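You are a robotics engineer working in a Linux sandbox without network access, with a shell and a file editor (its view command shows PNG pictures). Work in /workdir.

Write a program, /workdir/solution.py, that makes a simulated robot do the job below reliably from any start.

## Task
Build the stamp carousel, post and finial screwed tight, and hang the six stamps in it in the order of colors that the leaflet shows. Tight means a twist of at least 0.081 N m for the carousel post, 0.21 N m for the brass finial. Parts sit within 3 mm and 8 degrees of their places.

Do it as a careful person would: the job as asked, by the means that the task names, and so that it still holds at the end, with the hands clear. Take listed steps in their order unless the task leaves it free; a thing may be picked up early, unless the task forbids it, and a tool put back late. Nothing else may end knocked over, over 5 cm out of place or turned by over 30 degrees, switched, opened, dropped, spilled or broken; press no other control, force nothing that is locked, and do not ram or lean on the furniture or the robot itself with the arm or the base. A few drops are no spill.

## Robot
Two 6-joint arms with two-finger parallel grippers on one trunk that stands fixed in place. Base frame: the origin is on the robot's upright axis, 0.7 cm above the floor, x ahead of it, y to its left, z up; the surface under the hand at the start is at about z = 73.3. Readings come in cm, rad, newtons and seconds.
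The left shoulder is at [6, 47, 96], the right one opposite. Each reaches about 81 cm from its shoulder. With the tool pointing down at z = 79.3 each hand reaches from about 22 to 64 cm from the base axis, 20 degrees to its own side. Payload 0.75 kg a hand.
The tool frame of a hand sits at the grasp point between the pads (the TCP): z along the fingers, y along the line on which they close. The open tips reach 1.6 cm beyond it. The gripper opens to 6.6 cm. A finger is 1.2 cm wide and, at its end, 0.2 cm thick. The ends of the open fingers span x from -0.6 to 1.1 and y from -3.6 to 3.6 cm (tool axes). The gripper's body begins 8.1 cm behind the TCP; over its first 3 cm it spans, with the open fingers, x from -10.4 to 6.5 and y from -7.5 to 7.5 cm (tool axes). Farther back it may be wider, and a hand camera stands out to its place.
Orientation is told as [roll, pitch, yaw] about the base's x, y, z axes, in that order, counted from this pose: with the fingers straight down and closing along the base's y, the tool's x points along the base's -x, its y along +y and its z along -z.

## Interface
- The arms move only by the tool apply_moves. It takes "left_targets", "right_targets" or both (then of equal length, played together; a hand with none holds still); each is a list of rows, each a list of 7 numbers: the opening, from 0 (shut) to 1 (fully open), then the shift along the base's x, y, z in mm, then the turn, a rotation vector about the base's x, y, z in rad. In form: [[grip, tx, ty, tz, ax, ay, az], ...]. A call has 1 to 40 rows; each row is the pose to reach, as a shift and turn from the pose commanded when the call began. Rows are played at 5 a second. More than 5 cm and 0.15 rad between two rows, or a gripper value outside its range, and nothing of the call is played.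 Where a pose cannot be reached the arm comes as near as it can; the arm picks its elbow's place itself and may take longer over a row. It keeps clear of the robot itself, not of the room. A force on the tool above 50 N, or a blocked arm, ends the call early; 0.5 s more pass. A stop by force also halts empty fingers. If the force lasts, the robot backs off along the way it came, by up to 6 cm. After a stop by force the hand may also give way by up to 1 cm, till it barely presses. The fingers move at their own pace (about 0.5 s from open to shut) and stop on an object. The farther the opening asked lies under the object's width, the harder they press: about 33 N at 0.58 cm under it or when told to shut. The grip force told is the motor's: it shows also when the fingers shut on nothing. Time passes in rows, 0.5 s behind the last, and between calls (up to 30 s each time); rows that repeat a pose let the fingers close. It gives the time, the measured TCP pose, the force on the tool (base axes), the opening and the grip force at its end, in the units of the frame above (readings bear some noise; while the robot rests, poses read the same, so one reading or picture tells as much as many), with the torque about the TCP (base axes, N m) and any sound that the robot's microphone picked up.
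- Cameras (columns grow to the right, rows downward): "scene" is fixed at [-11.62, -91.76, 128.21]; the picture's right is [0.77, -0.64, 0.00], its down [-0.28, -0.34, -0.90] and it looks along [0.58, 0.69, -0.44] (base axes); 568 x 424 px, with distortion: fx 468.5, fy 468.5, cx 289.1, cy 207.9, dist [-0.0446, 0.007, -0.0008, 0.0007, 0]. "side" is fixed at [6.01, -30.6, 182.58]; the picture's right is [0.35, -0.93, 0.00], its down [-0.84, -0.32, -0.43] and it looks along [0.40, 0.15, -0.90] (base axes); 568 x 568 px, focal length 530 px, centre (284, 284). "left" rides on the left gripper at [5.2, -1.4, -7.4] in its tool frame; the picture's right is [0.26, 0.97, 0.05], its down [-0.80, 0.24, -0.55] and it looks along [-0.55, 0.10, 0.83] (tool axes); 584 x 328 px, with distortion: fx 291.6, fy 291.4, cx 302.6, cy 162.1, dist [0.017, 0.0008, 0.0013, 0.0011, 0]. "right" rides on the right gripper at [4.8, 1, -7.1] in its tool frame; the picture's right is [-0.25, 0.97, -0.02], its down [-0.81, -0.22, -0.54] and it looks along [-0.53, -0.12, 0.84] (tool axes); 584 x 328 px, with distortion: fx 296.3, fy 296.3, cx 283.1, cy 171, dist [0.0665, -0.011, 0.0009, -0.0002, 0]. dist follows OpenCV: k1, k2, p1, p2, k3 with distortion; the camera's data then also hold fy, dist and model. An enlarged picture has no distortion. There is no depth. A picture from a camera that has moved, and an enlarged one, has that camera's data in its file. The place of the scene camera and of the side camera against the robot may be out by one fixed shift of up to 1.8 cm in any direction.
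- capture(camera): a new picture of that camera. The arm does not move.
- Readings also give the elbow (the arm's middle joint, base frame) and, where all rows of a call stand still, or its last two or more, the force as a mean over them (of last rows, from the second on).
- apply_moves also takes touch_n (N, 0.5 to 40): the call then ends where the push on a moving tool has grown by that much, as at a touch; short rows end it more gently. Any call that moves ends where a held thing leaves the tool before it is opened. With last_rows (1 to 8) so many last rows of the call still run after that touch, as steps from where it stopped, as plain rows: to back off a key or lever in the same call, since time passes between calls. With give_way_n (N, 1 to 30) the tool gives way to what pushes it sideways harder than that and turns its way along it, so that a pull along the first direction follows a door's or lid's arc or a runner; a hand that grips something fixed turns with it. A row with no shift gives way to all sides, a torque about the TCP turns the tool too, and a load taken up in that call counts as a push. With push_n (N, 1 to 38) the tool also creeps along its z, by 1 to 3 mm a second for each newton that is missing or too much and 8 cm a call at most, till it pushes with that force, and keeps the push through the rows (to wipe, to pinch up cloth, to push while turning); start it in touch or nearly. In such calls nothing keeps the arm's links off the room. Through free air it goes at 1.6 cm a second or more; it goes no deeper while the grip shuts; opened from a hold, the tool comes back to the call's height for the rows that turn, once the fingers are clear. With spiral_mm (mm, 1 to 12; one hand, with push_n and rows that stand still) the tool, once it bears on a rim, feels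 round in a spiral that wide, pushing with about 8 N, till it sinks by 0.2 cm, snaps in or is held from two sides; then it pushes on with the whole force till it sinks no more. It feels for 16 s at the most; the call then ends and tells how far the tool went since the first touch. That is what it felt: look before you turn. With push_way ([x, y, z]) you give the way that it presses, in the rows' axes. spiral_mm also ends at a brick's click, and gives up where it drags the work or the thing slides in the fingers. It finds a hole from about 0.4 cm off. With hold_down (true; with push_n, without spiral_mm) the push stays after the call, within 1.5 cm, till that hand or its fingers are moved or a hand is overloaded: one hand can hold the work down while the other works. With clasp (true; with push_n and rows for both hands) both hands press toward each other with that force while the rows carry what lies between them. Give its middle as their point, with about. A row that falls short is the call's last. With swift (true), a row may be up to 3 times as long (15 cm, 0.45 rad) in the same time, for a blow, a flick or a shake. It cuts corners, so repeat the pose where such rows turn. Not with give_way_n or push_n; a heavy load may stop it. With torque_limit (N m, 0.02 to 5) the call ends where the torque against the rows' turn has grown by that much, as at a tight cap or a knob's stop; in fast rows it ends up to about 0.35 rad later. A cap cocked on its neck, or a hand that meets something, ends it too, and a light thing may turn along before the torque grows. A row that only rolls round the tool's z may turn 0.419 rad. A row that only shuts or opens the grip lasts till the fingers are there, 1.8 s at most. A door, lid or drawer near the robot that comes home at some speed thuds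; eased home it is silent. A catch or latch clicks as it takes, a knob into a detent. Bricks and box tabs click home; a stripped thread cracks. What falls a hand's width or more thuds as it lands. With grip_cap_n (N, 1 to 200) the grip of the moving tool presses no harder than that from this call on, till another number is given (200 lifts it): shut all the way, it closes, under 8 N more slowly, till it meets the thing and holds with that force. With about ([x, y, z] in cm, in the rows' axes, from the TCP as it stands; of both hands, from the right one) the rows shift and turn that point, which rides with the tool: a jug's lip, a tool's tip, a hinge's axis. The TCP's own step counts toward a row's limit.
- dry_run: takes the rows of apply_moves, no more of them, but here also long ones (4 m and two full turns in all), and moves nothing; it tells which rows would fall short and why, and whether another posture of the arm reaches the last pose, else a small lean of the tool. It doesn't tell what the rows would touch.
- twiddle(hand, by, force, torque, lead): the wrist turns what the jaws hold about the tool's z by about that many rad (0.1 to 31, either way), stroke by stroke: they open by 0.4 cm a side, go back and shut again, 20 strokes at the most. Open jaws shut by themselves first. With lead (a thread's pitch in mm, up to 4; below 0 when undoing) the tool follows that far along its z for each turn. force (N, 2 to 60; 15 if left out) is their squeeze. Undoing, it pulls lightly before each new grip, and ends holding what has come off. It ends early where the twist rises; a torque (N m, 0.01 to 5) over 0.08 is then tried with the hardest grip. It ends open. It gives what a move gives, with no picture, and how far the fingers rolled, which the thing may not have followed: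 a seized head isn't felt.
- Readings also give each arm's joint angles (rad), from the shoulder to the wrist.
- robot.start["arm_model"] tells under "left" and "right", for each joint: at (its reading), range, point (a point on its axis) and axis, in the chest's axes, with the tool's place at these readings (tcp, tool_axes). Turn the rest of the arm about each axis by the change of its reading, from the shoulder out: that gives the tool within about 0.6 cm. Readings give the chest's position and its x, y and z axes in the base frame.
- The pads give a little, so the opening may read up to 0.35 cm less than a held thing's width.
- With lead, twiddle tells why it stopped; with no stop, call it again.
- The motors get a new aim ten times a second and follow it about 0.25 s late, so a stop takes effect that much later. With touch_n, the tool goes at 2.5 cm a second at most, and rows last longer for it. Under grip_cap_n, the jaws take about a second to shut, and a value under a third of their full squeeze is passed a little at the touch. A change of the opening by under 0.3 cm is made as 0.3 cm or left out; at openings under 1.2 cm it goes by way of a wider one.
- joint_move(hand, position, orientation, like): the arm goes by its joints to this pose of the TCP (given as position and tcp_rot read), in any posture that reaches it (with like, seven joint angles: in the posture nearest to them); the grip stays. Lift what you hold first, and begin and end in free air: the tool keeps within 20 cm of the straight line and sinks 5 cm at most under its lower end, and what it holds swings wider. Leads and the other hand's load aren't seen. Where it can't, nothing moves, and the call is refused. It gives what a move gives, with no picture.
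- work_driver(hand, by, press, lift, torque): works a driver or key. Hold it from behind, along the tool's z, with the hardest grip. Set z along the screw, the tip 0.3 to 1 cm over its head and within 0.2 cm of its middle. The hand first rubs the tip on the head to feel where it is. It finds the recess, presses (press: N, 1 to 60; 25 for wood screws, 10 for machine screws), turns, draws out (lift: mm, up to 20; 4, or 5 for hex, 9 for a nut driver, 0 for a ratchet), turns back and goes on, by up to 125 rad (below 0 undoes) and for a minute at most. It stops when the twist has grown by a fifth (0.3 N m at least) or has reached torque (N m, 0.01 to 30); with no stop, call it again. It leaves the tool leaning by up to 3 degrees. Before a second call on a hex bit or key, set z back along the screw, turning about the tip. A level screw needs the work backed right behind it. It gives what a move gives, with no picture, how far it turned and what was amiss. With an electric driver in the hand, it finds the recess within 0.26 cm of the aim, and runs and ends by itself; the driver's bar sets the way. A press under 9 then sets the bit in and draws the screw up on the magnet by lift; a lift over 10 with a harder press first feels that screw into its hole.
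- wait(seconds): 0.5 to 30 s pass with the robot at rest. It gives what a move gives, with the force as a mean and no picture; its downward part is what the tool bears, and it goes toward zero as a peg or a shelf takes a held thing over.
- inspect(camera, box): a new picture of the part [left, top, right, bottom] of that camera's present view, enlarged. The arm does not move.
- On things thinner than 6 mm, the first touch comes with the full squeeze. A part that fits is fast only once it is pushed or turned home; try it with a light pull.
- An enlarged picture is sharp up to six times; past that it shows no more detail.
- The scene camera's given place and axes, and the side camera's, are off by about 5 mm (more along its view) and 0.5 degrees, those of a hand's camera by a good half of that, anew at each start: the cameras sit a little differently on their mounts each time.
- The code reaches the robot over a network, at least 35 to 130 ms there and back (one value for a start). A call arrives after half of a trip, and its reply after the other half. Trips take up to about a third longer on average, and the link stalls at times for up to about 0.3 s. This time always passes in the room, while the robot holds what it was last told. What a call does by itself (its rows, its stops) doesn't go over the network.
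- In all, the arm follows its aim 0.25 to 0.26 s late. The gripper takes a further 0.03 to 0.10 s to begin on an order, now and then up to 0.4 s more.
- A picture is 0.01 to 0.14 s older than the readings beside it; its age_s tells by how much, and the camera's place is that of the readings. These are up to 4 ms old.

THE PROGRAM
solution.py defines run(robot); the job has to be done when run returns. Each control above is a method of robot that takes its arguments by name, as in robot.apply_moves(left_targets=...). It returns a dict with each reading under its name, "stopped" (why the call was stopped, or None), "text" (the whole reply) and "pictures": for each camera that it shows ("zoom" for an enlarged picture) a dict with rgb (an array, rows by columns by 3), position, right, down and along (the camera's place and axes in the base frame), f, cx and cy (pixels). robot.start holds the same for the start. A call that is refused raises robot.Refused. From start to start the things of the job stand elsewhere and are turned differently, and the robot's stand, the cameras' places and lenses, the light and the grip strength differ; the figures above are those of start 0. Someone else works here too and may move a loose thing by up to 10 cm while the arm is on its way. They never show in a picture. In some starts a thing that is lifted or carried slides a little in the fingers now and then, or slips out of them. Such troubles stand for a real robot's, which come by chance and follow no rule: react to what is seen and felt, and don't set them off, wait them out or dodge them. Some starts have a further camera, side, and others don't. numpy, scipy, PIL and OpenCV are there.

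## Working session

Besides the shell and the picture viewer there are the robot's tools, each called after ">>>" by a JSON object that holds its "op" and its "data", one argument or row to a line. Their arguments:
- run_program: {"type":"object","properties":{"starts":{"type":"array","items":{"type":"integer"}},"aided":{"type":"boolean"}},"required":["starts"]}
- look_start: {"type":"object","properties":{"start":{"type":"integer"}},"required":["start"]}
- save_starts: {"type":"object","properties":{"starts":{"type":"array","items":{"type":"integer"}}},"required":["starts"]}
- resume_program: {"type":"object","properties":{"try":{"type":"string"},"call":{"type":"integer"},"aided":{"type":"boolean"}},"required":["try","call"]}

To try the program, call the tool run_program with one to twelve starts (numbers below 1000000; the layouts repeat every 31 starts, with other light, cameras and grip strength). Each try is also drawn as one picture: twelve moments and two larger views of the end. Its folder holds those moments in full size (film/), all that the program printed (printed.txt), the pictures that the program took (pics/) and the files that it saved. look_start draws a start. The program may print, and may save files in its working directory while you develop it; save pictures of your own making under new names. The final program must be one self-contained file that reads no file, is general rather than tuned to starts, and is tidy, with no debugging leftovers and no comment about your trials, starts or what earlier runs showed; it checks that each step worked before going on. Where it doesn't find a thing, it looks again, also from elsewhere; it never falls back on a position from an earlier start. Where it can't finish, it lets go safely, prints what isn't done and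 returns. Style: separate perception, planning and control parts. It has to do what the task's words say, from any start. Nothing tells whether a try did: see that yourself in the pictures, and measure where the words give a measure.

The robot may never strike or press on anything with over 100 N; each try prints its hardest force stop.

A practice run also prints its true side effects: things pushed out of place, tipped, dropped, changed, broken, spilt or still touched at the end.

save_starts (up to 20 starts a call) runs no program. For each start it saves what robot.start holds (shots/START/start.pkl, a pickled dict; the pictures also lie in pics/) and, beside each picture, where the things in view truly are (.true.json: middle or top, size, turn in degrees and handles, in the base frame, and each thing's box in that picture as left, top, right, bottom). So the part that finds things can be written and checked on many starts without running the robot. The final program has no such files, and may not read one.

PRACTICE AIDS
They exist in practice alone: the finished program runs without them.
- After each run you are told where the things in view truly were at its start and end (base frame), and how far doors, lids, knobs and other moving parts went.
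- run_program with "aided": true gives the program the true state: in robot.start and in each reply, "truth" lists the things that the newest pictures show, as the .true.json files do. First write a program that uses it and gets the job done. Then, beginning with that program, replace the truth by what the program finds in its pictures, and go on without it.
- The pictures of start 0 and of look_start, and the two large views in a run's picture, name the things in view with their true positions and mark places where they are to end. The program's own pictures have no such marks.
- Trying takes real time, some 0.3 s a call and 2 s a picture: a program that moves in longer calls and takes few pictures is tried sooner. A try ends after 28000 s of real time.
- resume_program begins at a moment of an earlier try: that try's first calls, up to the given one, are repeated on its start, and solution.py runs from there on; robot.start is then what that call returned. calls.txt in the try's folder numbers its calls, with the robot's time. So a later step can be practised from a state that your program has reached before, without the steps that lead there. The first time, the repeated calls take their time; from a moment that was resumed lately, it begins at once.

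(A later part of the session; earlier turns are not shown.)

>>> {"op": "run_program", "data": {
  "starts": [112,113,114,115,117,118,119,120,121,122]
}}

```text
start 112: the program ran to its end; ended at 1253 s after 834 calls; force stops 0; side effects: none; picture: runs/057_start112/film.png
truly, at the start (base frame, cm): carousel foot middle [47.9, -7.6, 75.7], turned -50.0 degrees; stamp holder disc middle [57.0, -41.7, 75.5], turned -35.0 degrees; red office stamp middle [36.6, 11.4, 77.6], turned -31.0 degrees; yellow office stamp middle [57.1, 27.9, 77.6], turned -107.0 degrees; green office stamp middle [33.8, 24.7, 78.2], turned 102.0 degrees; blue office stamp middle [51.4, 39.6, 77.6], turned -18.0 degrees; white office stamp middle [38.5, 29.3, 78.2], turned 63.0 degrees; black office stamp middle [28.5, 31.7, 77.6], turned -173.0 degrees; carousel post middle [39.2, -29.1, 81.4], turned -71.0 degrees; brass finial middle [40.5, -47.1, 75.7], turned -6.0 degrees; stamp board middle [43.5, 25.4, 74.3], turned -91.0 degrees; carousel board middle [48.9, -35.0, 74.8], turned -84.0 degrees; carousel leaflet middle [73.6, 6.2, 87.3], turned -83.0 degrees
truly, at the end (base frame, cm): carousel foot middle [37.3, -7.2, 75.7], turned -57.0 degrees; stamp holder disc middle [37.3, -7.2, 88.4], turned -13.0 degrees; red office stamp middle [33.7, -11.2, 86.9], turned -43.0 degrees; yellow office stamp middle [38.9, -12.4, 86.9], turned -164.0 degrees; green office stamp middle [42.6, -8.4, 86.9], turned 77.0 degrees; blue office stamp middle [41.0, -3.2, 86.9], turned -42.0 degrees; white office stamp middle [35.7, -2.0, 86.9], turned -163.0 degrees; black office stamp middle [32.0, -6.0, 86.9], turned 78.0 degrees; carousel post middle [37.3, -7.2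, 83.3], turned 167.0 degrees; brass finial middle [37.3, -7.2, 90.3], turned 33.0 degrees; carousel board middle [48.9, -35.0, 74.8], turned -84.0 degrees; stamp board middle [43.5, 25.4, 74.3], turned -91.0 degrees
The carousel is built and the stamps hang in it.

start 113: the program ran to its end; ended at 1148 s after 760 calls; force stops 0; side effects: none; picture: runs/057_start113/film.png
truly, at the start (base frame, cm): carousel foot middle [48.4, -8.4, 75.1], turned 50.0 degrees; stamp holder disc middle [56.1, -43.8, 75.0], turned 60.0 degrees; red office stamp middle [40.4, 23.2, 77.6], turned 124.0 degrees; yellow office stamp middle [55.2, 35.6, 77.0], turned 155.0 degrees; green office stamp middle [32.7, 24.1, 77.6], turned -115.0 degrees; blue office stamp middle [48.2, 37.2, 77.0], turned -73.0 degrees; white office stamp middle [52.3, 9.6, 77.0], turned -111.0 degrees; black office stamp middle [26.8, 4.5, 77.0], turned 69.0 degrees; carousel post middle [40.4, -30.0, 80.8], turned -65.0 degrees; brass finial middle [58.7, -31.8, 75.2], turned -115.0 degrees; stamp board middle [40.7, 22.5, 73.8], turned -83.0 degrees; carousel board middle [48.8, -40.0, 74.3], turned -86.0 degrees; carousel leaflet middle [72.0, -5.4, 86.8], turned -87.0 degrees
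truly, at the end (base frame, cm): carousel foot middle [34.0, -8.2, 75.1], turned 44.0 degrees; stamp holder disc middle [34.0, -8.3, 87.9], turned 113.0 degrees; red office stamp middle [30.7, -12.6, 86.3], turned 145.0 degrees; yellow office stamp middle [36.1, -13.2, 86.3], turned -157.0 degrees; green office stamp middle [39.4, -8.9, 86.3], turned 83.0 degrees; blue office stamp middle [37.2, -3.9, 86.3], turned 145.0 degrees; white office stamp middle [31.8, -3.2, 86.3], turned -158.0 degrees; black office stamp middle [28.6, -7.7, 86.3], turned -98.0 degrees; carousel post middle [34.0, -8.2, 82.7], turned -157.0 degrees; brass finial middle [34.0, -8.2, 89.7], turned -78.0 degrees; carousel board middle [48.8, -40.0, 74.3], turned -86.0 degrees; stamp board middle [40.7, 22.5, 73.8], turned -83.0 degrees
The carousel is built and the stamps hang in it.

start 114: the program ran to its end; ended at 1660 s after 1164 calls; force stops 0; side effects: none; picture: runs/057_start114/film.png
truly, at the start (base frame, cm): carousel foot middle [45.5, -6.7, 75.1], turned 129.0 degrees; stamp holder disc middle [33.2, -42.6, 74.9], turned -74.0 degrees; red office stamp middle [30.4, 33.8, 74.7], turned -139.0 degrees; yellow office stamp middle [31.5, 13.0, 76.9], turned 105.0 degrees; green office stamp middle [48.8, 10.7, 76.9], turned 79.0 degrees; blue office stamp middle [48.7, 31.3, 77.4], turned -122.0 degrees; white office stamp middle [36.8, 13.4, 74.7], turned 122.0 degrees; black office stamp middle [37.3, 28.5, 77.4], turned -13.0 degrees; carousel post middle [39.8, -25.3, 80.4], turned -3.0 degrees; brass finial middle [44.8, -28.9, 75.1], turned -77.0 degrees; stamp board middle [44.4, 27.4, 73.8], turned -101.0 degrees; carousel board middle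 [43.1, -36.1, 74.3], turned -110.0 degrees; carousel leaflet middle [71.8, -15.1, 86.8], turned -96.0 degrees
truly, at the end (base frame, cm): carousel foot middle [34.6, -7.4, 75.1], turned 110.0 degrees; stamp holder disc middle [34.6, -7.4, 87.1], turned -102.0 degrees; red office stamp middle [33.6, -12.5, 85.6], turned -11.0 degrees; yellow office stamp middle [38.4, -10.9, 85.6], turned -134.0 degrees; green office stamp middle [39.5, -5.9, 85.6], turned -73.0 degrees; blue office stamp middle [35.8, -2.4, 85.6], turned 167.0 degrees; white office stamp middle [30.9, -4.0, 85.6], turned -133.0 degrees; black office stamp middle [29.7, -9.0, 85.6], turned -74.0 degrees; carousel post middle [34.6, -7.4, 82.3], turned 98.0 degrees; brass finial middle [34.6, -7.4, 88.9], turned -162.0 degrees; carousel board middle [43.1, -36.1, 74.3], turned -110.0 degrees; stamp board middle [44.4, 27.4, 73.8], turned -101.0 degrees
Trouble: the red stamp is not where it was seen.
The carousel is built and the stamps hang in it.

start 115: the program ran to its end; ended at 1743 s after 1274 calls; force stops 0; side effects: none; picture: runs/057_start115/film.png
truly, at the start (base frame, cm): carousel foot middle [39.4, -8.9, 74.8], turned -21.0 degrees; stamp holder disc middle [44.8, -29.2, 74.7], turned 71.0 degrees; red office stamp middle [48.5, 20.5, 77.2], turned 174.0 degrees; yellow office stamp middle [44.9, 40.8, 77.2], turned -24.0 degrees; green office stamp middle [47.8, 32.5, 77.2], turned 109.0 degrees; blue office stamp middle [26.6, 17.3, 76.6], turned 30.0 degrees; white office stamp middle [28.9, 30.5, 77.2], turned -99.0 degrees; black office stamp middle [56.7, 30.2, 76.6], turned -41.0 degrees; carousel post middle [33.2, -24.4, 80.1], turned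 -112.0 degrees; brass finial middle [27.8, -28.0, 74.9], turned 130.0 degrees; stamp board middle [39.9, 31.7, 73.6], turned -94.0 degrees; carousel board middle [40.0, -34.0, 74.1], turned -87.0 degrees
truly, at the end (base frame, cm): carousel foot middle [29.3, -5.6, 74.8], turned -116.0 degrees; stamp holder disc middle [29.4, -5.6, 86.7], turned 29.0 degrees; red office stamp middle [24.9, -8.0, 85.2], turned 120.0 degrees; yellow office stamp middle [29.3, -10.6, 85.2], turned 0.0 degrees; green office stamp middle [33.7, -8.1, 85.2], turned 60.0 degrees; blue office stamp middle [33.7, -3.1, 85.2], turned 120.0 degrees; white office stamp middle [29.4, -0.5, 85.2], turned 180.0 degrees; black office stamp middle [25.0, -3.0, 85.2], turned -120.0 degrees; carousel post middle [29.3, -5.6, 81.9], turned 152.0 degrees; brass finial middle [29.3, -5.6, 88.4], turned 130.0 degrees; carousel board middle [40.0, -34.0, 74.1], turned -87.0 degrees; stamp board middle [39.9, 31.7, 73.6], turned -94.0 degrees
Trouble: the finial is not where it was seen.
The carousel is built and the stamps hang in it.

start 117: the program ran to its end; ended at 1210 s after 824 calls; force stops 0; side effects: none; picture: runs/057_start117/film.png
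truly, at the start (base frame, cm): carousel foot middle [43.7, -8.0, 75.1], turned -143.0 degrees; stamp holder disc middle [40.3, -48.4, 75.0], turned 17.0 degrees; red office stamp middle [28.1, 17.6, 76.8], turned -179.0 degrees; yellow office stamp middle [45.3, 21.0, 77.4], turned -92.0 degrees; green office stamp middle [53.1, 35.5, 76.8], turned -8.0 degrees; blue office stamp middle [58.5, 27.4, 76.8], turned -179.0 degrees; white office stamp middle [29.4, 24.1, 76.8], turned -65.0 degrees; black office stamp middle [33.2, 35.8, 76.8], turned 122.0 degrees; carousel post middle [34.2, -37.1, 80.3], turned -46.0 degrees; brass finial middle [50.8, -28.8, 75.1], turned -78.0 degrees; stamp board middle [43.5, 20.5, 73.9], turned -86.0 degrees; carousel leaflet middle [71.0, -6.3, 86.9], turned -87.0 degrees; carousel board middle [43.1, -41.6, 74.3], turned -80.0 degrees
truly, at the end (base frame, cm): carousel foot middle [32.7, -6.3, 75.1], turned -148.0 degrees; stamp holder disc middle [32.7, -6.3, 86.6], turned 54.0 degrees; red office stamp middle [29.8, -10.4, 85.2], turned 143.0 degrees; yellow office stamp middle [34.7, -10.8, 85.2], turned -152.0 degrees; green office stamp middle [37.7, -6.8, 85.2], turned -95.0 degrees; blue office stamp middle [35.6, -2.3, 85.2], turned 144.0 degrees; white office stamp middle [30.7, -1.9, 85.2], turned -156.0 degrees; black office stamp middle [27.8, -5.8, 85.2], turned -97.0 degrees; carousel post middle [32.7, -6.3, 82.0], turned -88.0 degrees; brass finial middle [32.7, -6.3, 88.3], turned -32.0 degrees; carousel board middle [43.1, -41.6, 74.3], turned -80.0 degrees; stamp board middle [43.5, 20.5, 73.9], turned -86.0 degrees
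The carousel is built and the stamps hang in it.

start 118: the program ran to its end; ended at 1527 s after 1018 calls; force stops 0; side effects: none; picture: runs/057_start118/film.png
truly, at the start (base frame, cm): carousel foot middle [53.0, -9.1, 74.7], turned -156.0 degrees; stamp holder disc middle [51.1, -30.2, 74.6], turned 89.0 degrees; red office stamp middle [61.3, 29.2, 77.1], turned -170.0 degrees; yellow office stamp middle [47.5, 29.8, 77.1], turned -61.0 degrees; green office stamp middle [55.9, 26.7, 77.1], turned 8.0 degrees; blue office stamp middle [62.7, 10.1, 77.1], turned 120.0 degrees; white office stamp middle [44.1, 9.7, 77.1], turned -160.0 degrees; black office stamp middle [56.6, 10.0, 77.1], turned -141.0 degrees; carousel post middle [34.5, -35.1, 80.3], turned -106.0 degrees; brass finial middle [53.3, -50.6, 74.8], turned -166.0 degrees; stamp board middle [52.7, 19.8, 73.4], turned -90.0 degrees; carousel board middle [45.3, -43.0, 73.9], turned -81.0 degrees
truly, at the end (base frame, cm): carousel foot middle [37.7, -9.1, 74.7], turned 178.0 degrees; stamp holder disc middle [37.6, -9.2, 87.1], turned 101.0 degrees; red office stamp middle [33.6, -12.7, 85.6], turned 131.0 degrees; yellow office stamp middle [38.7, -14.3, 85.6], turned -169.0 degrees; green office stamp middle [42.6, -10.9, 85.6], turned 71.0 degrees; blue office stamp middle [41.6, -5.6, 85.6], turned 131.0 degrees; white office stamp middle [36.5, -4.0, 85.6], turned -167.0 degrees; black office stamp middle [32.6, -7.5, 85.6], turned -109.0 degrees; carousel post middle [37.7, -9.1, 82.1], turned -98.0 degrees; brass finial middle [37.7, -9.1, 88.9], turned -35.0 degrees; carousel board middle [45.3, -43.0, 73.9], turned -81.0 degrees
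Trouble: the right arm stopped: stopped in row 8 (right hand): the held thing left the tool; the commanded pose is now the measured one.
The carousel is built and the stamps hang in it.

start 119: the program ran to its end; ended at 1288 s after 922 calls; force stops 0; side effects: none; picture: runs/057_start119/film.png
truly, at the start (base frame, cm): carousel foot middle [51.8, -23.3, 74.9], turned 119.0 degrees; stamp holder disc middle [59.9, -59.4, 74.8], turned -146.0 degrees; red office stamp middle [36.7, 7.9, 77.2], turned 120.0 degrees; yellow office stamp middle [47.7, 5.0, 77.2], turned -103.0 degrees; green office stamp middle [55.9, 24.2, 76.7], turned -94.0 degrees; blue office stamp middle [43.2, 22.4, 77.2], turned -170.0 degrees; white office stamp middle [27.1, 24.0, 76.7], turned 95.0 degrees; black office stamp middle [52.5, 4.9, 77.2], turned 153.0 degrees; carousel post middle [42.6, -43.5, 80.2], turned -27.0 degrees; brass finial middle [32.3, -42.6, 74.3], turned 80.0 degrees; stamp board middle [43.0, 15.2, 73.7], turned -86.0 degrees; carousel leaflet middle [74.6, -17.2, 86.6], turned -87.0 degrees; carousel board middle [49.9, -50.1, 74.1], turned -91.0 degrees
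truly, at the end (base frame, cm): carousel foot middle [33.8, -8.0, 74.9], turned 99.0 degrees; stamp holder disc middle [33.8, -8.0, 86.7], turned -117.0 degrees; red office stamp middle [31.5, -12.5, 85.3], turned 154.0 degrees; yellow office stamp middle [36.5, -12.2, 85.3], turned 34.0 degrees; green office stamp middle [38.8, -7.7, 85.3], turned -86.0 degrees; blue office stamp middle [36.0, -3.5, 85.3], turned 153.0 degrees; white office stamp middle [31.0, -3.8, 85.3], turned -147.0 degrees; black office stamp middle [28.7, -8.3, 85.3], turned 93.0 degrees; carousel post middle [33.8, -8.0, 82.0], turned 130.0 degrees; brass finial middle [33.8, -8.0, 88.5], turned -17.0 degrees; carousel board middle [49.9, -50.1, 74.1], turned -91.0 degrees
The carousel is built and the stamps hang in it.

start 120: the program ran to its end; ended at 1275 s after 885 calls; force stops 0; side effects: none; picture: runs/057_start120/film.png
truly, at the start (base frame, cm): carousel foot middle [48.4, -7.5, 75.2], turned 160.0 degrees; stamp holder disc middle [46.3, -50.8, 75.1], turned -87.0 degrees; red office stamp middle [62.7, 10.2, 76.9], turned -108.0 degrees; yellow office stamp middle [41.3, 13.8, 77.5], turned -88.0 degrees; green office stamp middle [36.6, 28.1, 77.5], turned 108.0 degrees; blue office stamp middle [48.8, 13.1, 77.5], turned 84.0 degrees; white office stamp middle [63.2, 24.2, 76.9], turned 81.0 degrees; black office stamp middle [38.5, 22.1, 77.5], turned 7.0 degrees; carousel post middle [34.5, -32.5, 80.4], turned 155.0 degrees; brass finial middle [41.6, -32.3, 75.2], turned -138.0 degrees; stamp board middle [46.1, 21.3, 74.0], turned -68.0 degrees; carousel board middle [41.1, -41.6, 74.4], turned -110.0 degrees
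truly, at the end (base frame, cm): carousel foot middle [35.1, -7.2, 75.2], turned 155.0 degrees; stamp holder disc middle [35.2, -7.2, 86.8], turned -40.0 degrees; red office stamp middle [34.2, -12.0, 85.4], turned 169.0 degrees; yellow office stamp middle [38.9, -10.3, 85.4], turned -131.0 degrees; green office stamp middle [39.8, -5.5, 85.4], turned -71.0 degrees; blue office stamp middle [36.1, -2.3, 85.4], turned -10.0 degrees; white office stamp middle [31.4, -3.9, 85.4], turned 50.0 degrees; black office stamp middle [30.5, -8.8, 85.4], turned -71.0 degrees; carousel post middle [35.1, -7.2, 82.1], turned 105.0 degrees; brass finial middle [35.1, -7.2, 88.5], turned -163.0 degrees; carousel board middle [41.1, -41.6, 74.4], turned -110.0 degrees; stamp board middle [46.1, 21.3, 74.0], turned -68.0 degrees
The carousel is built and the stamps hang in it.

start 121: the program ran to its end; ended at 1460 s after 1080 calls; force stops 0; side effects: none; picture: runs/057_start121/film.png
truly, at the start (base frame, cm): carousel foot middle [42.6, -6.8, 75.3], turned -163.0 degrees; stamp holder disc middle [46.2, -29.6, 75.1], turned -121.0 degrees; red office stamp middle [41.9, 41.6, 74.9], turned -176.0 degrees; yellow office stamp middle [40.1, 10.0, 77.2], turned -25.0 degrees; green office stamp middle [45.2, 31.6, 77.8], turned -42.0 degrees; blue office stamp middle [30.3, 28.4, 77.8], turned -2.0 degrees; white office stamp middle [58.0, 13.8, 77.2], turned 60.0 degrees; black office stamp middle [42.7, 14.9, 77.8], turned -168.0 degrees; carousel post middle [28.9, -33.1, 81.1], turned 22.0 degrees; brass finial middle [47.8, -46.8, 75.3], turned 125.0 degrees; stamp board middle [39.9, 24.7, 73.9], turned -96.0 degrees; carousel board middle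 [42.0, -37.6, 74.4], turned -69.0 degrees; carousel leaflet middle [71.8, -6.7, 86.9], turned -89.0 degrees
truly, at the end (base frame, cm): carousel foot middle [34.2, -8.2, 75.3], turned 175.0 degrees; stamp holder disc middle [34.2, -8.2, 88.2], turned -110.0 degrees; red office stamp middle [32.3, -13.4, 86.7], turned -20.0 degrees; yellow office stamp middle [37.8, -12.4, 86.7], turned 40.0 degrees; green office stamp middle [39.6, -7.2, 86.7], turned -80.0 degrees; blue office stamp middle [36.1, -3.0, 86.7], turned 160.0 degrees; white office stamp middle [30.7, -3.9, 86.7], turned 41.0 degrees; black office stamp middle [28.7, -9.2, 86.7], turned -81.0 degrees; carousel post middle [34.2, -8.2, 83.0], turned -133.0 degrees; brass finial middle [34.2, -8.2, 90.1], turned 24.0 degrees; carousel board middle [42.0, -37.9, 74.4], turned -69.0 degrees; stamp board middle [39.9, 24.7, 73.9], turned -96.0 degrees
The carousel is built and the stamps hang in it.

start 122: the program ran to its end; ended at 2172 s after 1555 calls; force stops 0; side effects: none; picture: runs/057_start122/film.png
truly, at the start (base frame, cm): carousel foot middle [40.2, -6.2, 75.5], turned 174.0 degrees; stamp holder disc middle [45.7, -31.8, 75.2], turned -127.0 degrees; white office stamp middle [32.9, 30.0, 77.8], turned -52.0 degrees; yellow office stamp middle [27.8, 20.4, 77.8], turned -147.0 degrees; green office stamp middle [29.2, 6.4, 77.2], turned -72.0 degrees; blue office stamp middle [26.8, 30.7, 77.8], turned -68.0 degrees; red office stamp middle [40.0, 10.0, 77.8], turned 6.0 degrees; black office stamp middle [19.5, 18.6, 77.2], turned -145.0 degrees; carousel post middle [37.3, -38.4, 80.5], turned -105.0 degrees; brass finial middle [32.1, -54.3, 75.5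], turned 109.0 degrees; stamp board middle [36.5, 20.9, 74.3], turned -88.0 degrees; carousel leaflet middle [63.5, -7.2, 87.3], turned -86.0 degrees; carousel board middle [42.3, -47.0, 74.7], turned -87.0 degrees
truly, at the end (base frame, cm): carousel foot middle [27.2, -8.4, 75.5], turned 143.0 degrees; stamp holder disc middle [27.2, -8.4, 86.7], turned -108.0 degrees; white office stamp middle [25.8, -13.0, 85.3], turned -17.0 degrees; yellow office stamp middle [30.4, -11.9, 85.3], turned -138.0 degrees; green office stamp middle [31.9, -7.4, 85.3], turned -78.0 degrees; blue office stamp middle [28.7, -3.9, 85.3], turned -18.0 degrees; red office stamp middle [24.0, -4.9, 85.3], turned -138.0 degrees; black office stamp middle [22.5, -9.5, 85.3], turned -78.0 degrees; carousel post middle [27.2, -8.4, 82.2], turned -56.0 degrees; brass finial middle [27.2, -8.4, 88.3], turned 76.0 degrees; carousel board middle [42.2, -47.0, 74.7], turned -87.0 degrees; stamp board middle [36.5, 20.9, 74.3], turned -88.0 degrees
Trouble: the foot is not where it was seen.
Trouble: the right arm stopped: stopped in row 8 (right hand): the held thing left the tool; the commanded pose is now the measured one.
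Trouble: the fingers missed the red stamp.
The carousel is built and the stamps hang in it.
```

```bash
cd /workdir/dev && cat chk.py; ls /workdir
```

```text
import sys,numpy as np
w=lambda a,p:(a+p/2)%p-p/2
for line in sys.stdin:
    v=line.split()
    if not v: continue
    s=v[0];v=np.array(v[1:],float)
    fz,pz,nz=v[:3];d=v[3:7];S=v[7:].reshape(6,3)
    sc=(d[2]-fz)/12.15
    rel=S[:,:2]-d[:2];a=np.degrees(np.arctan2(rel[:,1],rel[:,0]));da=w(a-d[3],60)
    off=np.hypot(np.radians(da)*52*sc,(np.linalg.norm(rel,axis=1)-5.2*sc)*10)
    print(s,'scale %.2f'%sc,'worst mm %.1f'%off.max(),'yaw %d'%abs(w(S[:,2]-(a-da)-90,180)).max(),'order',(np.diff(a)%360/60).round().astype(int),'post %.2f finial %.2f'%((pz-fz)/sc,(nz-d[2])/sc))
__pycache__
dev
pics
runs
shots
solution.py
start0
view
```

```bash
cd /workdir/dev && python3 chk.py <<'E'
112 75.7 83.3 90.3 37.3 -7.2 88.4 -13 33.7 -11.2 -43 38.9 -12.4 -164 42.6 -8.4 77 41.0 -3.2 -42 35.7 -2.0 -163 32.0 -6.0 78
113 75.1 82.7 89.7 34.0 -8.3 87.9 113 30.7 -12.6 145 36.1 -13.2 -157 39.4 -8.9 83 37.2 -3.9 145 31.8 -3.2 -158 28.6 -7.7 -98
114 75.1 82.3 88.9 34.6 -7.4 87.1 -102 33.6 -12.5 -11 38.4 -10.9 -134 39.5 -5.9 -73 35.8 -2.4 167 30.9 -4.0 -133 29.7 -9.0 -74
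115 74.8 81.9 88.4 29.4 -5.6 86.7 29 24.9 -8.0 120 29.3 -10.6 0 33.7 -8.1 60 33.7 -3.1 120 29.4 -0.5 180 25.0 -3.0 -120
117 75.1 82.0 88.3 32.7 -6.3 86.6 54 29.8 -10.4 143 34.7 -10.8 -152 37.7 -6.8 -95 35.6 -2.3 144 30.7 -1.9 -156 27.8 -5.8 -97
118 74.7 82.1 88.9 37.6 -9.2 87.1 101 33.6 -12.7 131 38.7 -14.3 -169 42.6 -10.9 71 41.6 -5.6 131 36.5 -4.0 -167 32.6 -7.5 -109
119 74.9 82.0 88.5 33.8 -8.0 86.7 -117 31.5 -12.5 154 36.5 -12.2 34 38.8 -7.7 -86 36.0 -3.5 153 31.0 -3.8 -147 28.7 -8.3 93
120 75.2 82.1 88.5 35.2 -7.2 86.8 -40 34.2 -12.0 169 38.9 -10.3 -131 39.8 -5.5 -71 36.1 -2.3 -10 31.4 -3.9 50 30.5 -8.8 -71
121 75.3 83.0 90.1 34.2 -8.2 88.2 -110 32.3 -13.4 -20 37.8 -12.4 40 39.6 -7.2 -80 36.1 -3.0 160 30.7 -3.9 41 28.7 -9.2 -81
122 75.5 82.2 88.3 27.2 -8.4 86.7 -108 25.8 -13.0 -17 30.4 -11.9 -138 31.9 -7.4 -78 28.7 -3.9 -18 24.0 -4.9 -138 22.5 -9.5 -78
E
cd /workdir/runs; for s in 112 118 122; do echo == $s; ls 057_start$s; ls 057_start$s/pics | head -12; ls 057_start$s/pics | wc -l; done; grep -n -i -E "left the tool|thud|crack" 057_start*/calls.txt | cut -c1-300 | head -20; ls /workdir/dev | head -80
```

```text
112 scale 1.05 worst mm 1.1 yaw 1 order [1 1 1 1 1] post 7.27 finial 1.82
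113 scale 1.05 worst mm 1.5 yaw 2 order [1 1 1 1 1] post 7.21 finial 1.71
114 scale 0.99 worst mm 1.3 yaw 2 order [1 1 1 1 1] post 7.29 finial 1.82
115 scale 0.98 worst mm 1.6 yaw 1 order [1 1 1 1 1] post 7.25 finial 1.74
117 scale 0.95 worst mm 1.2 yaw 4 order [1 1 1 1 1] post 7.29 finial 1.80
118 scale 1.02 worst mm 1.4 yaw 2 order [1 1 1 1 1] post 7.25 finial 1.76
119 scale 0.97 worst mm 0.9 yaw 1 order [1 1 1 1 1] post 7.31 finial 1.85
120 scale 0.95 worst mm 1.7 yaw 1 order [1 1 1 1 1] post 7.23 finial 1.78
121 scale 1.06 worst mm 0.9 yaw 1 order [1 1 1 1 1] post 7.25 finial 1.79
122 scale 0.92 worst mm 1.0 yaw 1 order [1 1 1 1 1] post 7.27 finial 1.74
== 112
calls.txt
film
film.png
pics
printed.txt
solution.py
000_left.json
000_left.png
000_right.json
000_right.png
000_scene.json
000_scene.png
000_side.json
000_side.png
009_left.json
009_left.png
013_left.json
013_left.png
278
== 118
calls.txt
film
film.png
pics
printed.txt
solution.py
000_left.json
000_left.png
000_right.json
000_right.png
000_scene.json
000_scene.png
000_side.json
000_side.png
009_left.json
009_left.png
013_left.json
013_left.png
356
== 122
calls.txt
film
film.png
pics
printed.txt
solution.py
000_left.json
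000_left.png
000_right.json
000_right.png
000_scene.json
000_scene.png
000_side.json
000_side.png
009_left.json
009_left.png
013_left.json
013_left.png
480
_sol.py
base0.py
build.sh
chk.py
cr.py
e.py
e1.py
e2.py
e3.py
e4.py
ed.py
fb.py
final_053.py
fitk.py
fitk2.py
fric.py
h2.py
h_back.py
h_drop.py
h_dry.py
h_foot.py
h_log.py
h_mess.py
h_one.py
h_topple.py
h_wrist.py
h_yaw.py
leafpose.py
lg.sh
mont.py
nsteps.txt
resume.txt
s2.py
sm.sh
src
src_bak8
stiff.py
stiff2.py
summ.py
t1.py
t10.py
t11.py
t12.py
t13.py
t14.py
t15.py
t16.py
t17.py
t18.py
t2.py
t20.py
t21.py
t22.py
t23.py
t24.py
t25.py
t26.py
t27.py
t28.py
t29.py
t3.py
t30.py
t31.py
t32.py
t33.py
t34.py
t35.py
t36.py
t37.py
t38.py
t39.py
t4.py
t40.py
t41.py
t5.py
t6.py
t7.py
t8.py
t9.py
t_cal.py
```

View /workdir/runs/057_start122/film.png

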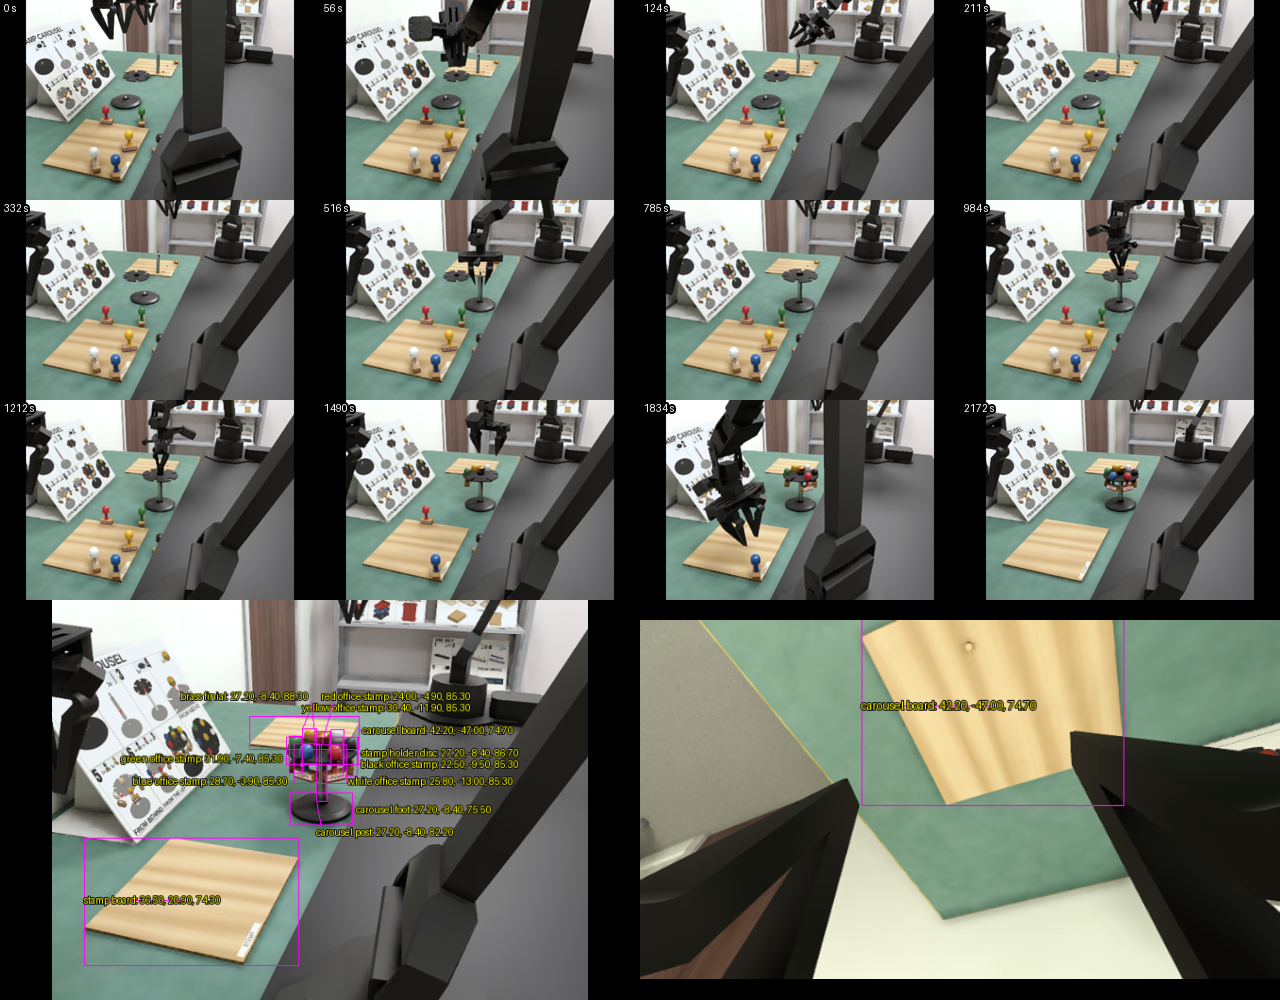

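View /workdir/runs/057_start118/film.png

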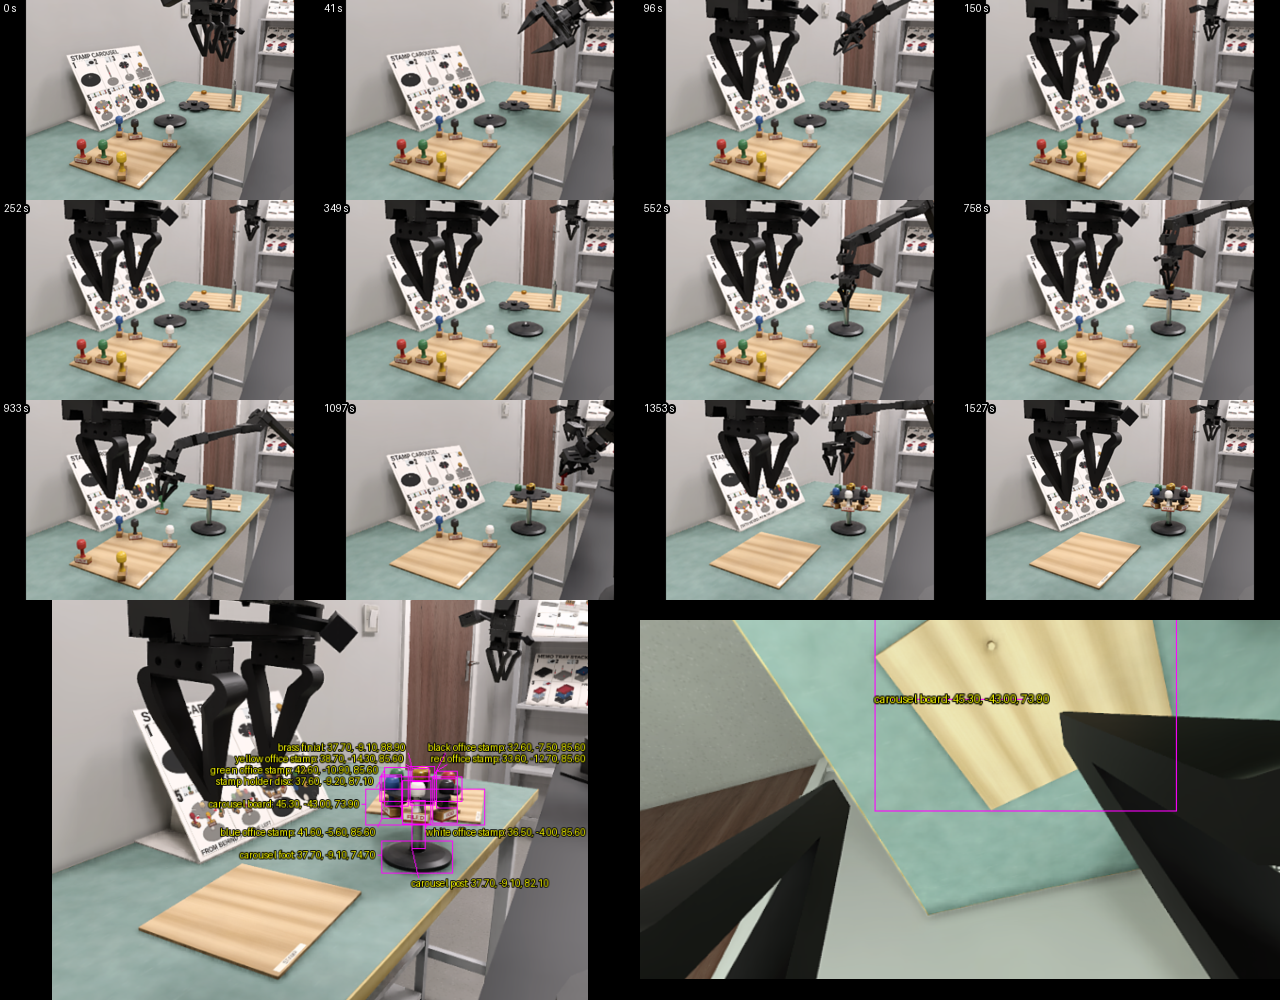

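```bash
cd /workdir/runs; head -c 1500 057_start118/calls.txt; echo; grep -n -i -E "stop|left the" 057_start118/calls.txt | cut -c1-200 | head; ls 057_start118/pics | grep -i zoom | head; ls 057_start122/film; cat /workdir/dev/mont.py; ls -t /workdir/view | head
```

```text
1 1.2 s apply_moves
2 4.7 s apply_moves
3 6.1 s apply_moves
4 10.2 s apply_moves
5 13.4 s apply_moves
6 14.5 s wait
7 14.6 s capture
8 17.4 s apply_moves
9 18.5 s wait
10 18.6 s capture
11 21.1 s apply_moves
12 22.2 s wait
13 22.3 s capture
14 29.1 s apply_moves
15 30.2 s wait
16 30.3 s capture
17 33.1 s apply_moves
18 34.2 s wait
19 34.3 s capture
20 36.8 s apply_moves
21 37.9 s wait
22 38.0 s capture
23 41.0 s apply_moves
24 42.1 s wait
25 42.2 s capture
26 47.6 s apply_moves
27 48.7 s wait
28 48.8 s capture
29 51.7 s apply_moves
30 52.8 s wait
31 52.9 s capture
32 61.5 s apply_moves
33 66.1 s apply_moves
34 67.2 s wait
35 67.3 s capture
36 76.0 s apply_moves
37 78.6 s apply_moves
38 81.6 s apply_moves
39 82.7 s wait
40 82.8 s capture
41 86.8 s apply_moves
42 87.9 s wait
43 88.0 s capture
44 90.4 s apply_moves
45 91.5 s wait
46 91.7 s capture
47 96.5 s apply_moves
48 97.6 s wait
49 97.7 s capture
50 100.9 s apply_moves
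51 102.0 s wait
52 102.1 s capture
53 106.0 s apply_moves
54 107.0 s wait
55 107.3 s capture
56 110.4 s apply_moves
57 111.5 s wait
58 111.6 s capture
59 117.8 s apply_moves
60 118.9 s wait
61 119.0 s capture
62 122.7 s apply_moves
63 123.8 s wait
64 123.9 s capture
65 130.9 s apply_moves
66 132.0 s wait
67 132.1 s capture
68 140.7 s apply_moves
69 142.9 s apply_moves
70 149.7 s wait
71 150.8 s wait
72 152.6 s apply_moves
73 153.7 s wait
74 153.8 s capture
75 155.8 s apply_moves
76 156.9 s wait
77 157.1 s capture
78 159.1 s apply_moves
79 160.2 s wait
80 160.
00_0s.png
01_56s.png
02_124s.png
03_211s.png
04_332s.png
05_516s.png
06_785s.png
07_984s.png
08_1212s.png
09_1490s.png
10_1834s.png
11_2172s.png
import sys,glob,json,cv2,numpy as np
tiles=[]
sift=cv2.SIFT_create(1500)
def pics(d): return sorted(glob.glob('/workdir/runs/%s/pics/*_[lr]*.json'%d),key=lambda f:int(f.split('/')[-1].split('_')[0]))
f0=pics('053_start107');f0=max(f0[2:22],key=lambda f:abs(json.load(open(f))['down'][2]))
r=cv2.imread(f0[:-4]+'png')
if json.load(open(f0))['down'][2]>0: r=r[::-1,::-1].copy()
c=(np.array([[492,441],[595,462],[594,550],[472,545]])-[434,400])*1.64+[100,0]
ref=cv2.warpPerspective(r,cv2.getPerspectiveTransform(c.astype(np.float32),np.float32([[0,0],[420,0],[420,300],[0,300]])),(420,300))
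K,D=sift.detectAndCompute(ref,None)
def panel(fs):
    out=[]
    for f in fs[2:22]:
        im=cv2.resize(cv2.imread(f[:-4]+'png'),None,fx=2,fy=2);k,d=sift.detectAndCompute(im,None)
        m=[a for a,b in cv2.BFMatcher().knnMatch(d,D,2) if a.distance<.75*b.distance]
        if len(m)<25: continue
        H,ok=cv2.findHomography(np.float32([k[a.queryIdx].pt for a in m]),np.float32([K[a.trainIdx].pt for a in m]),cv2.RANSAC,2)
        if ok.sum()>22: out.append(cv2.warpPerspective(im,H,(420,300))[150:300,290:420])
    out=sorted(out,key=lambda o:-o.mean())[:7]
    return cv2.resize(np.median(out,0).astype(np.uint8),(174,200))
for line in sys.stdin:
    d,x,y,z=line.split();P=np.array([x,y,z],float)
    fs=sorted(glob.glob('/workdir/runs/%s/pics/*_[lr]*.json'%d),key=lambda f:int(f.split('/')[-1].split('_')[0]))
    J=[json.load(open(f)) for f in fs]
    def proj(j,p):
        v=p-np.array(j['position']);z=v@j['along'];return np.stack([v@j['right']/z*j['f']+j['cx'],v@j['down']/z*j['f']+j['cy']],-1)
    k=min(range(2,22),key=lambda k:J[k]['down'][2]*-1 if False else -abs(J[k]['down'][2]))
    a=cv2.imread(fs[k][:-4]+'png')
    if J[k]['down'][2]>0: a=a[::-1,::-1]
    a=panel(fs)
    best=min(range(len(fs)-9,len(fs)),key=lambda k:np.linalg.norm(proj(J[k],P)-[292,110]))
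    g=np.linspace(8,-8,200);G=P+np.stack([*np.meshgrid(g,g,indexing='ij'),np.full((200,200),1.0)],-1)
    b=cv2.remap(cv2.imread(fs[best][:-4]+'png'),proj(J[best],G).astype(np.float32),None,cv2.INTER_LINEAR)
    t=np.ascontiguousarray(np.hstack([a,b]));cv2.putText(t,d.split('start')[1],(2,16),0,.6,(0,0,255),2);tiles.append(t)
while len(tiles)%3: tiles.append(tiles[0]*0)
cv2.imwrite('/workdir/view/order.png',np.vstack([np.hstack(tiles[i:i+3]) for i in range(0,len(tiles),3)]))
order.png
a.png
c.png
b.png
tmpl.png
scene0.png
side1.png
side0.png
```

```bash
cd /workdir/dev && cmp ../solution.py final_053.py && echo IDENTICAL; python3 mont.py <<'E'
057_start112 37.3 -7.2 88.4
057_start113 34.0 -8.3 87.9
057_start114 34.6 -7.4 87.1
057_start115 29.4 -5.6 86.7
057_start117 32.7 -6.3 86.6
057_start118 37.6 -9.2 87.1
057_start119 33.8 -8.0 86.7
057_start120 35.2 -7.2 86.8
057_start121 34.2 -8.2 88.2
057_start122 27.2 -8.4 86.7
E
cat > sheet.py <<'E'
import sys,glob,cv2,numpy as np
d,a,b,out=sys.argv[1],int(sys.argv[2]),int(sys.argv[3]),sys.argv[4]
n=lambda f:int(f.split('/')[-1].split('_')[0])
fs=[f for f in sorted(glob.glob('/workdir/runs/%s/pics/*_[lr]*.png'%d),key=n) if a<=n(f)<=b]
T=[]
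for f in fs:
    t=cv2.resize(cv2.imread(f),(146,82));cv2.putText(t,f.split('/')[-1][:-4][:6],(2,12),0,.4,(0,0,255),1);T.append(t)
W=12
while len(T)%W:T.append(T[0]*0)
cv2.imwrite(out,np.vstack([np.hstack(T[i:i+W]) for i in range(0,len(T),W)]))
print(len(fs))
E
python3 sheet.py 057_start118 70 2000 /workdir/view/s118.png; python3 sheet.py 057_start122 90 2000 /workdir/view/s122.png
```

```text
IDENTICAL
159
216
```

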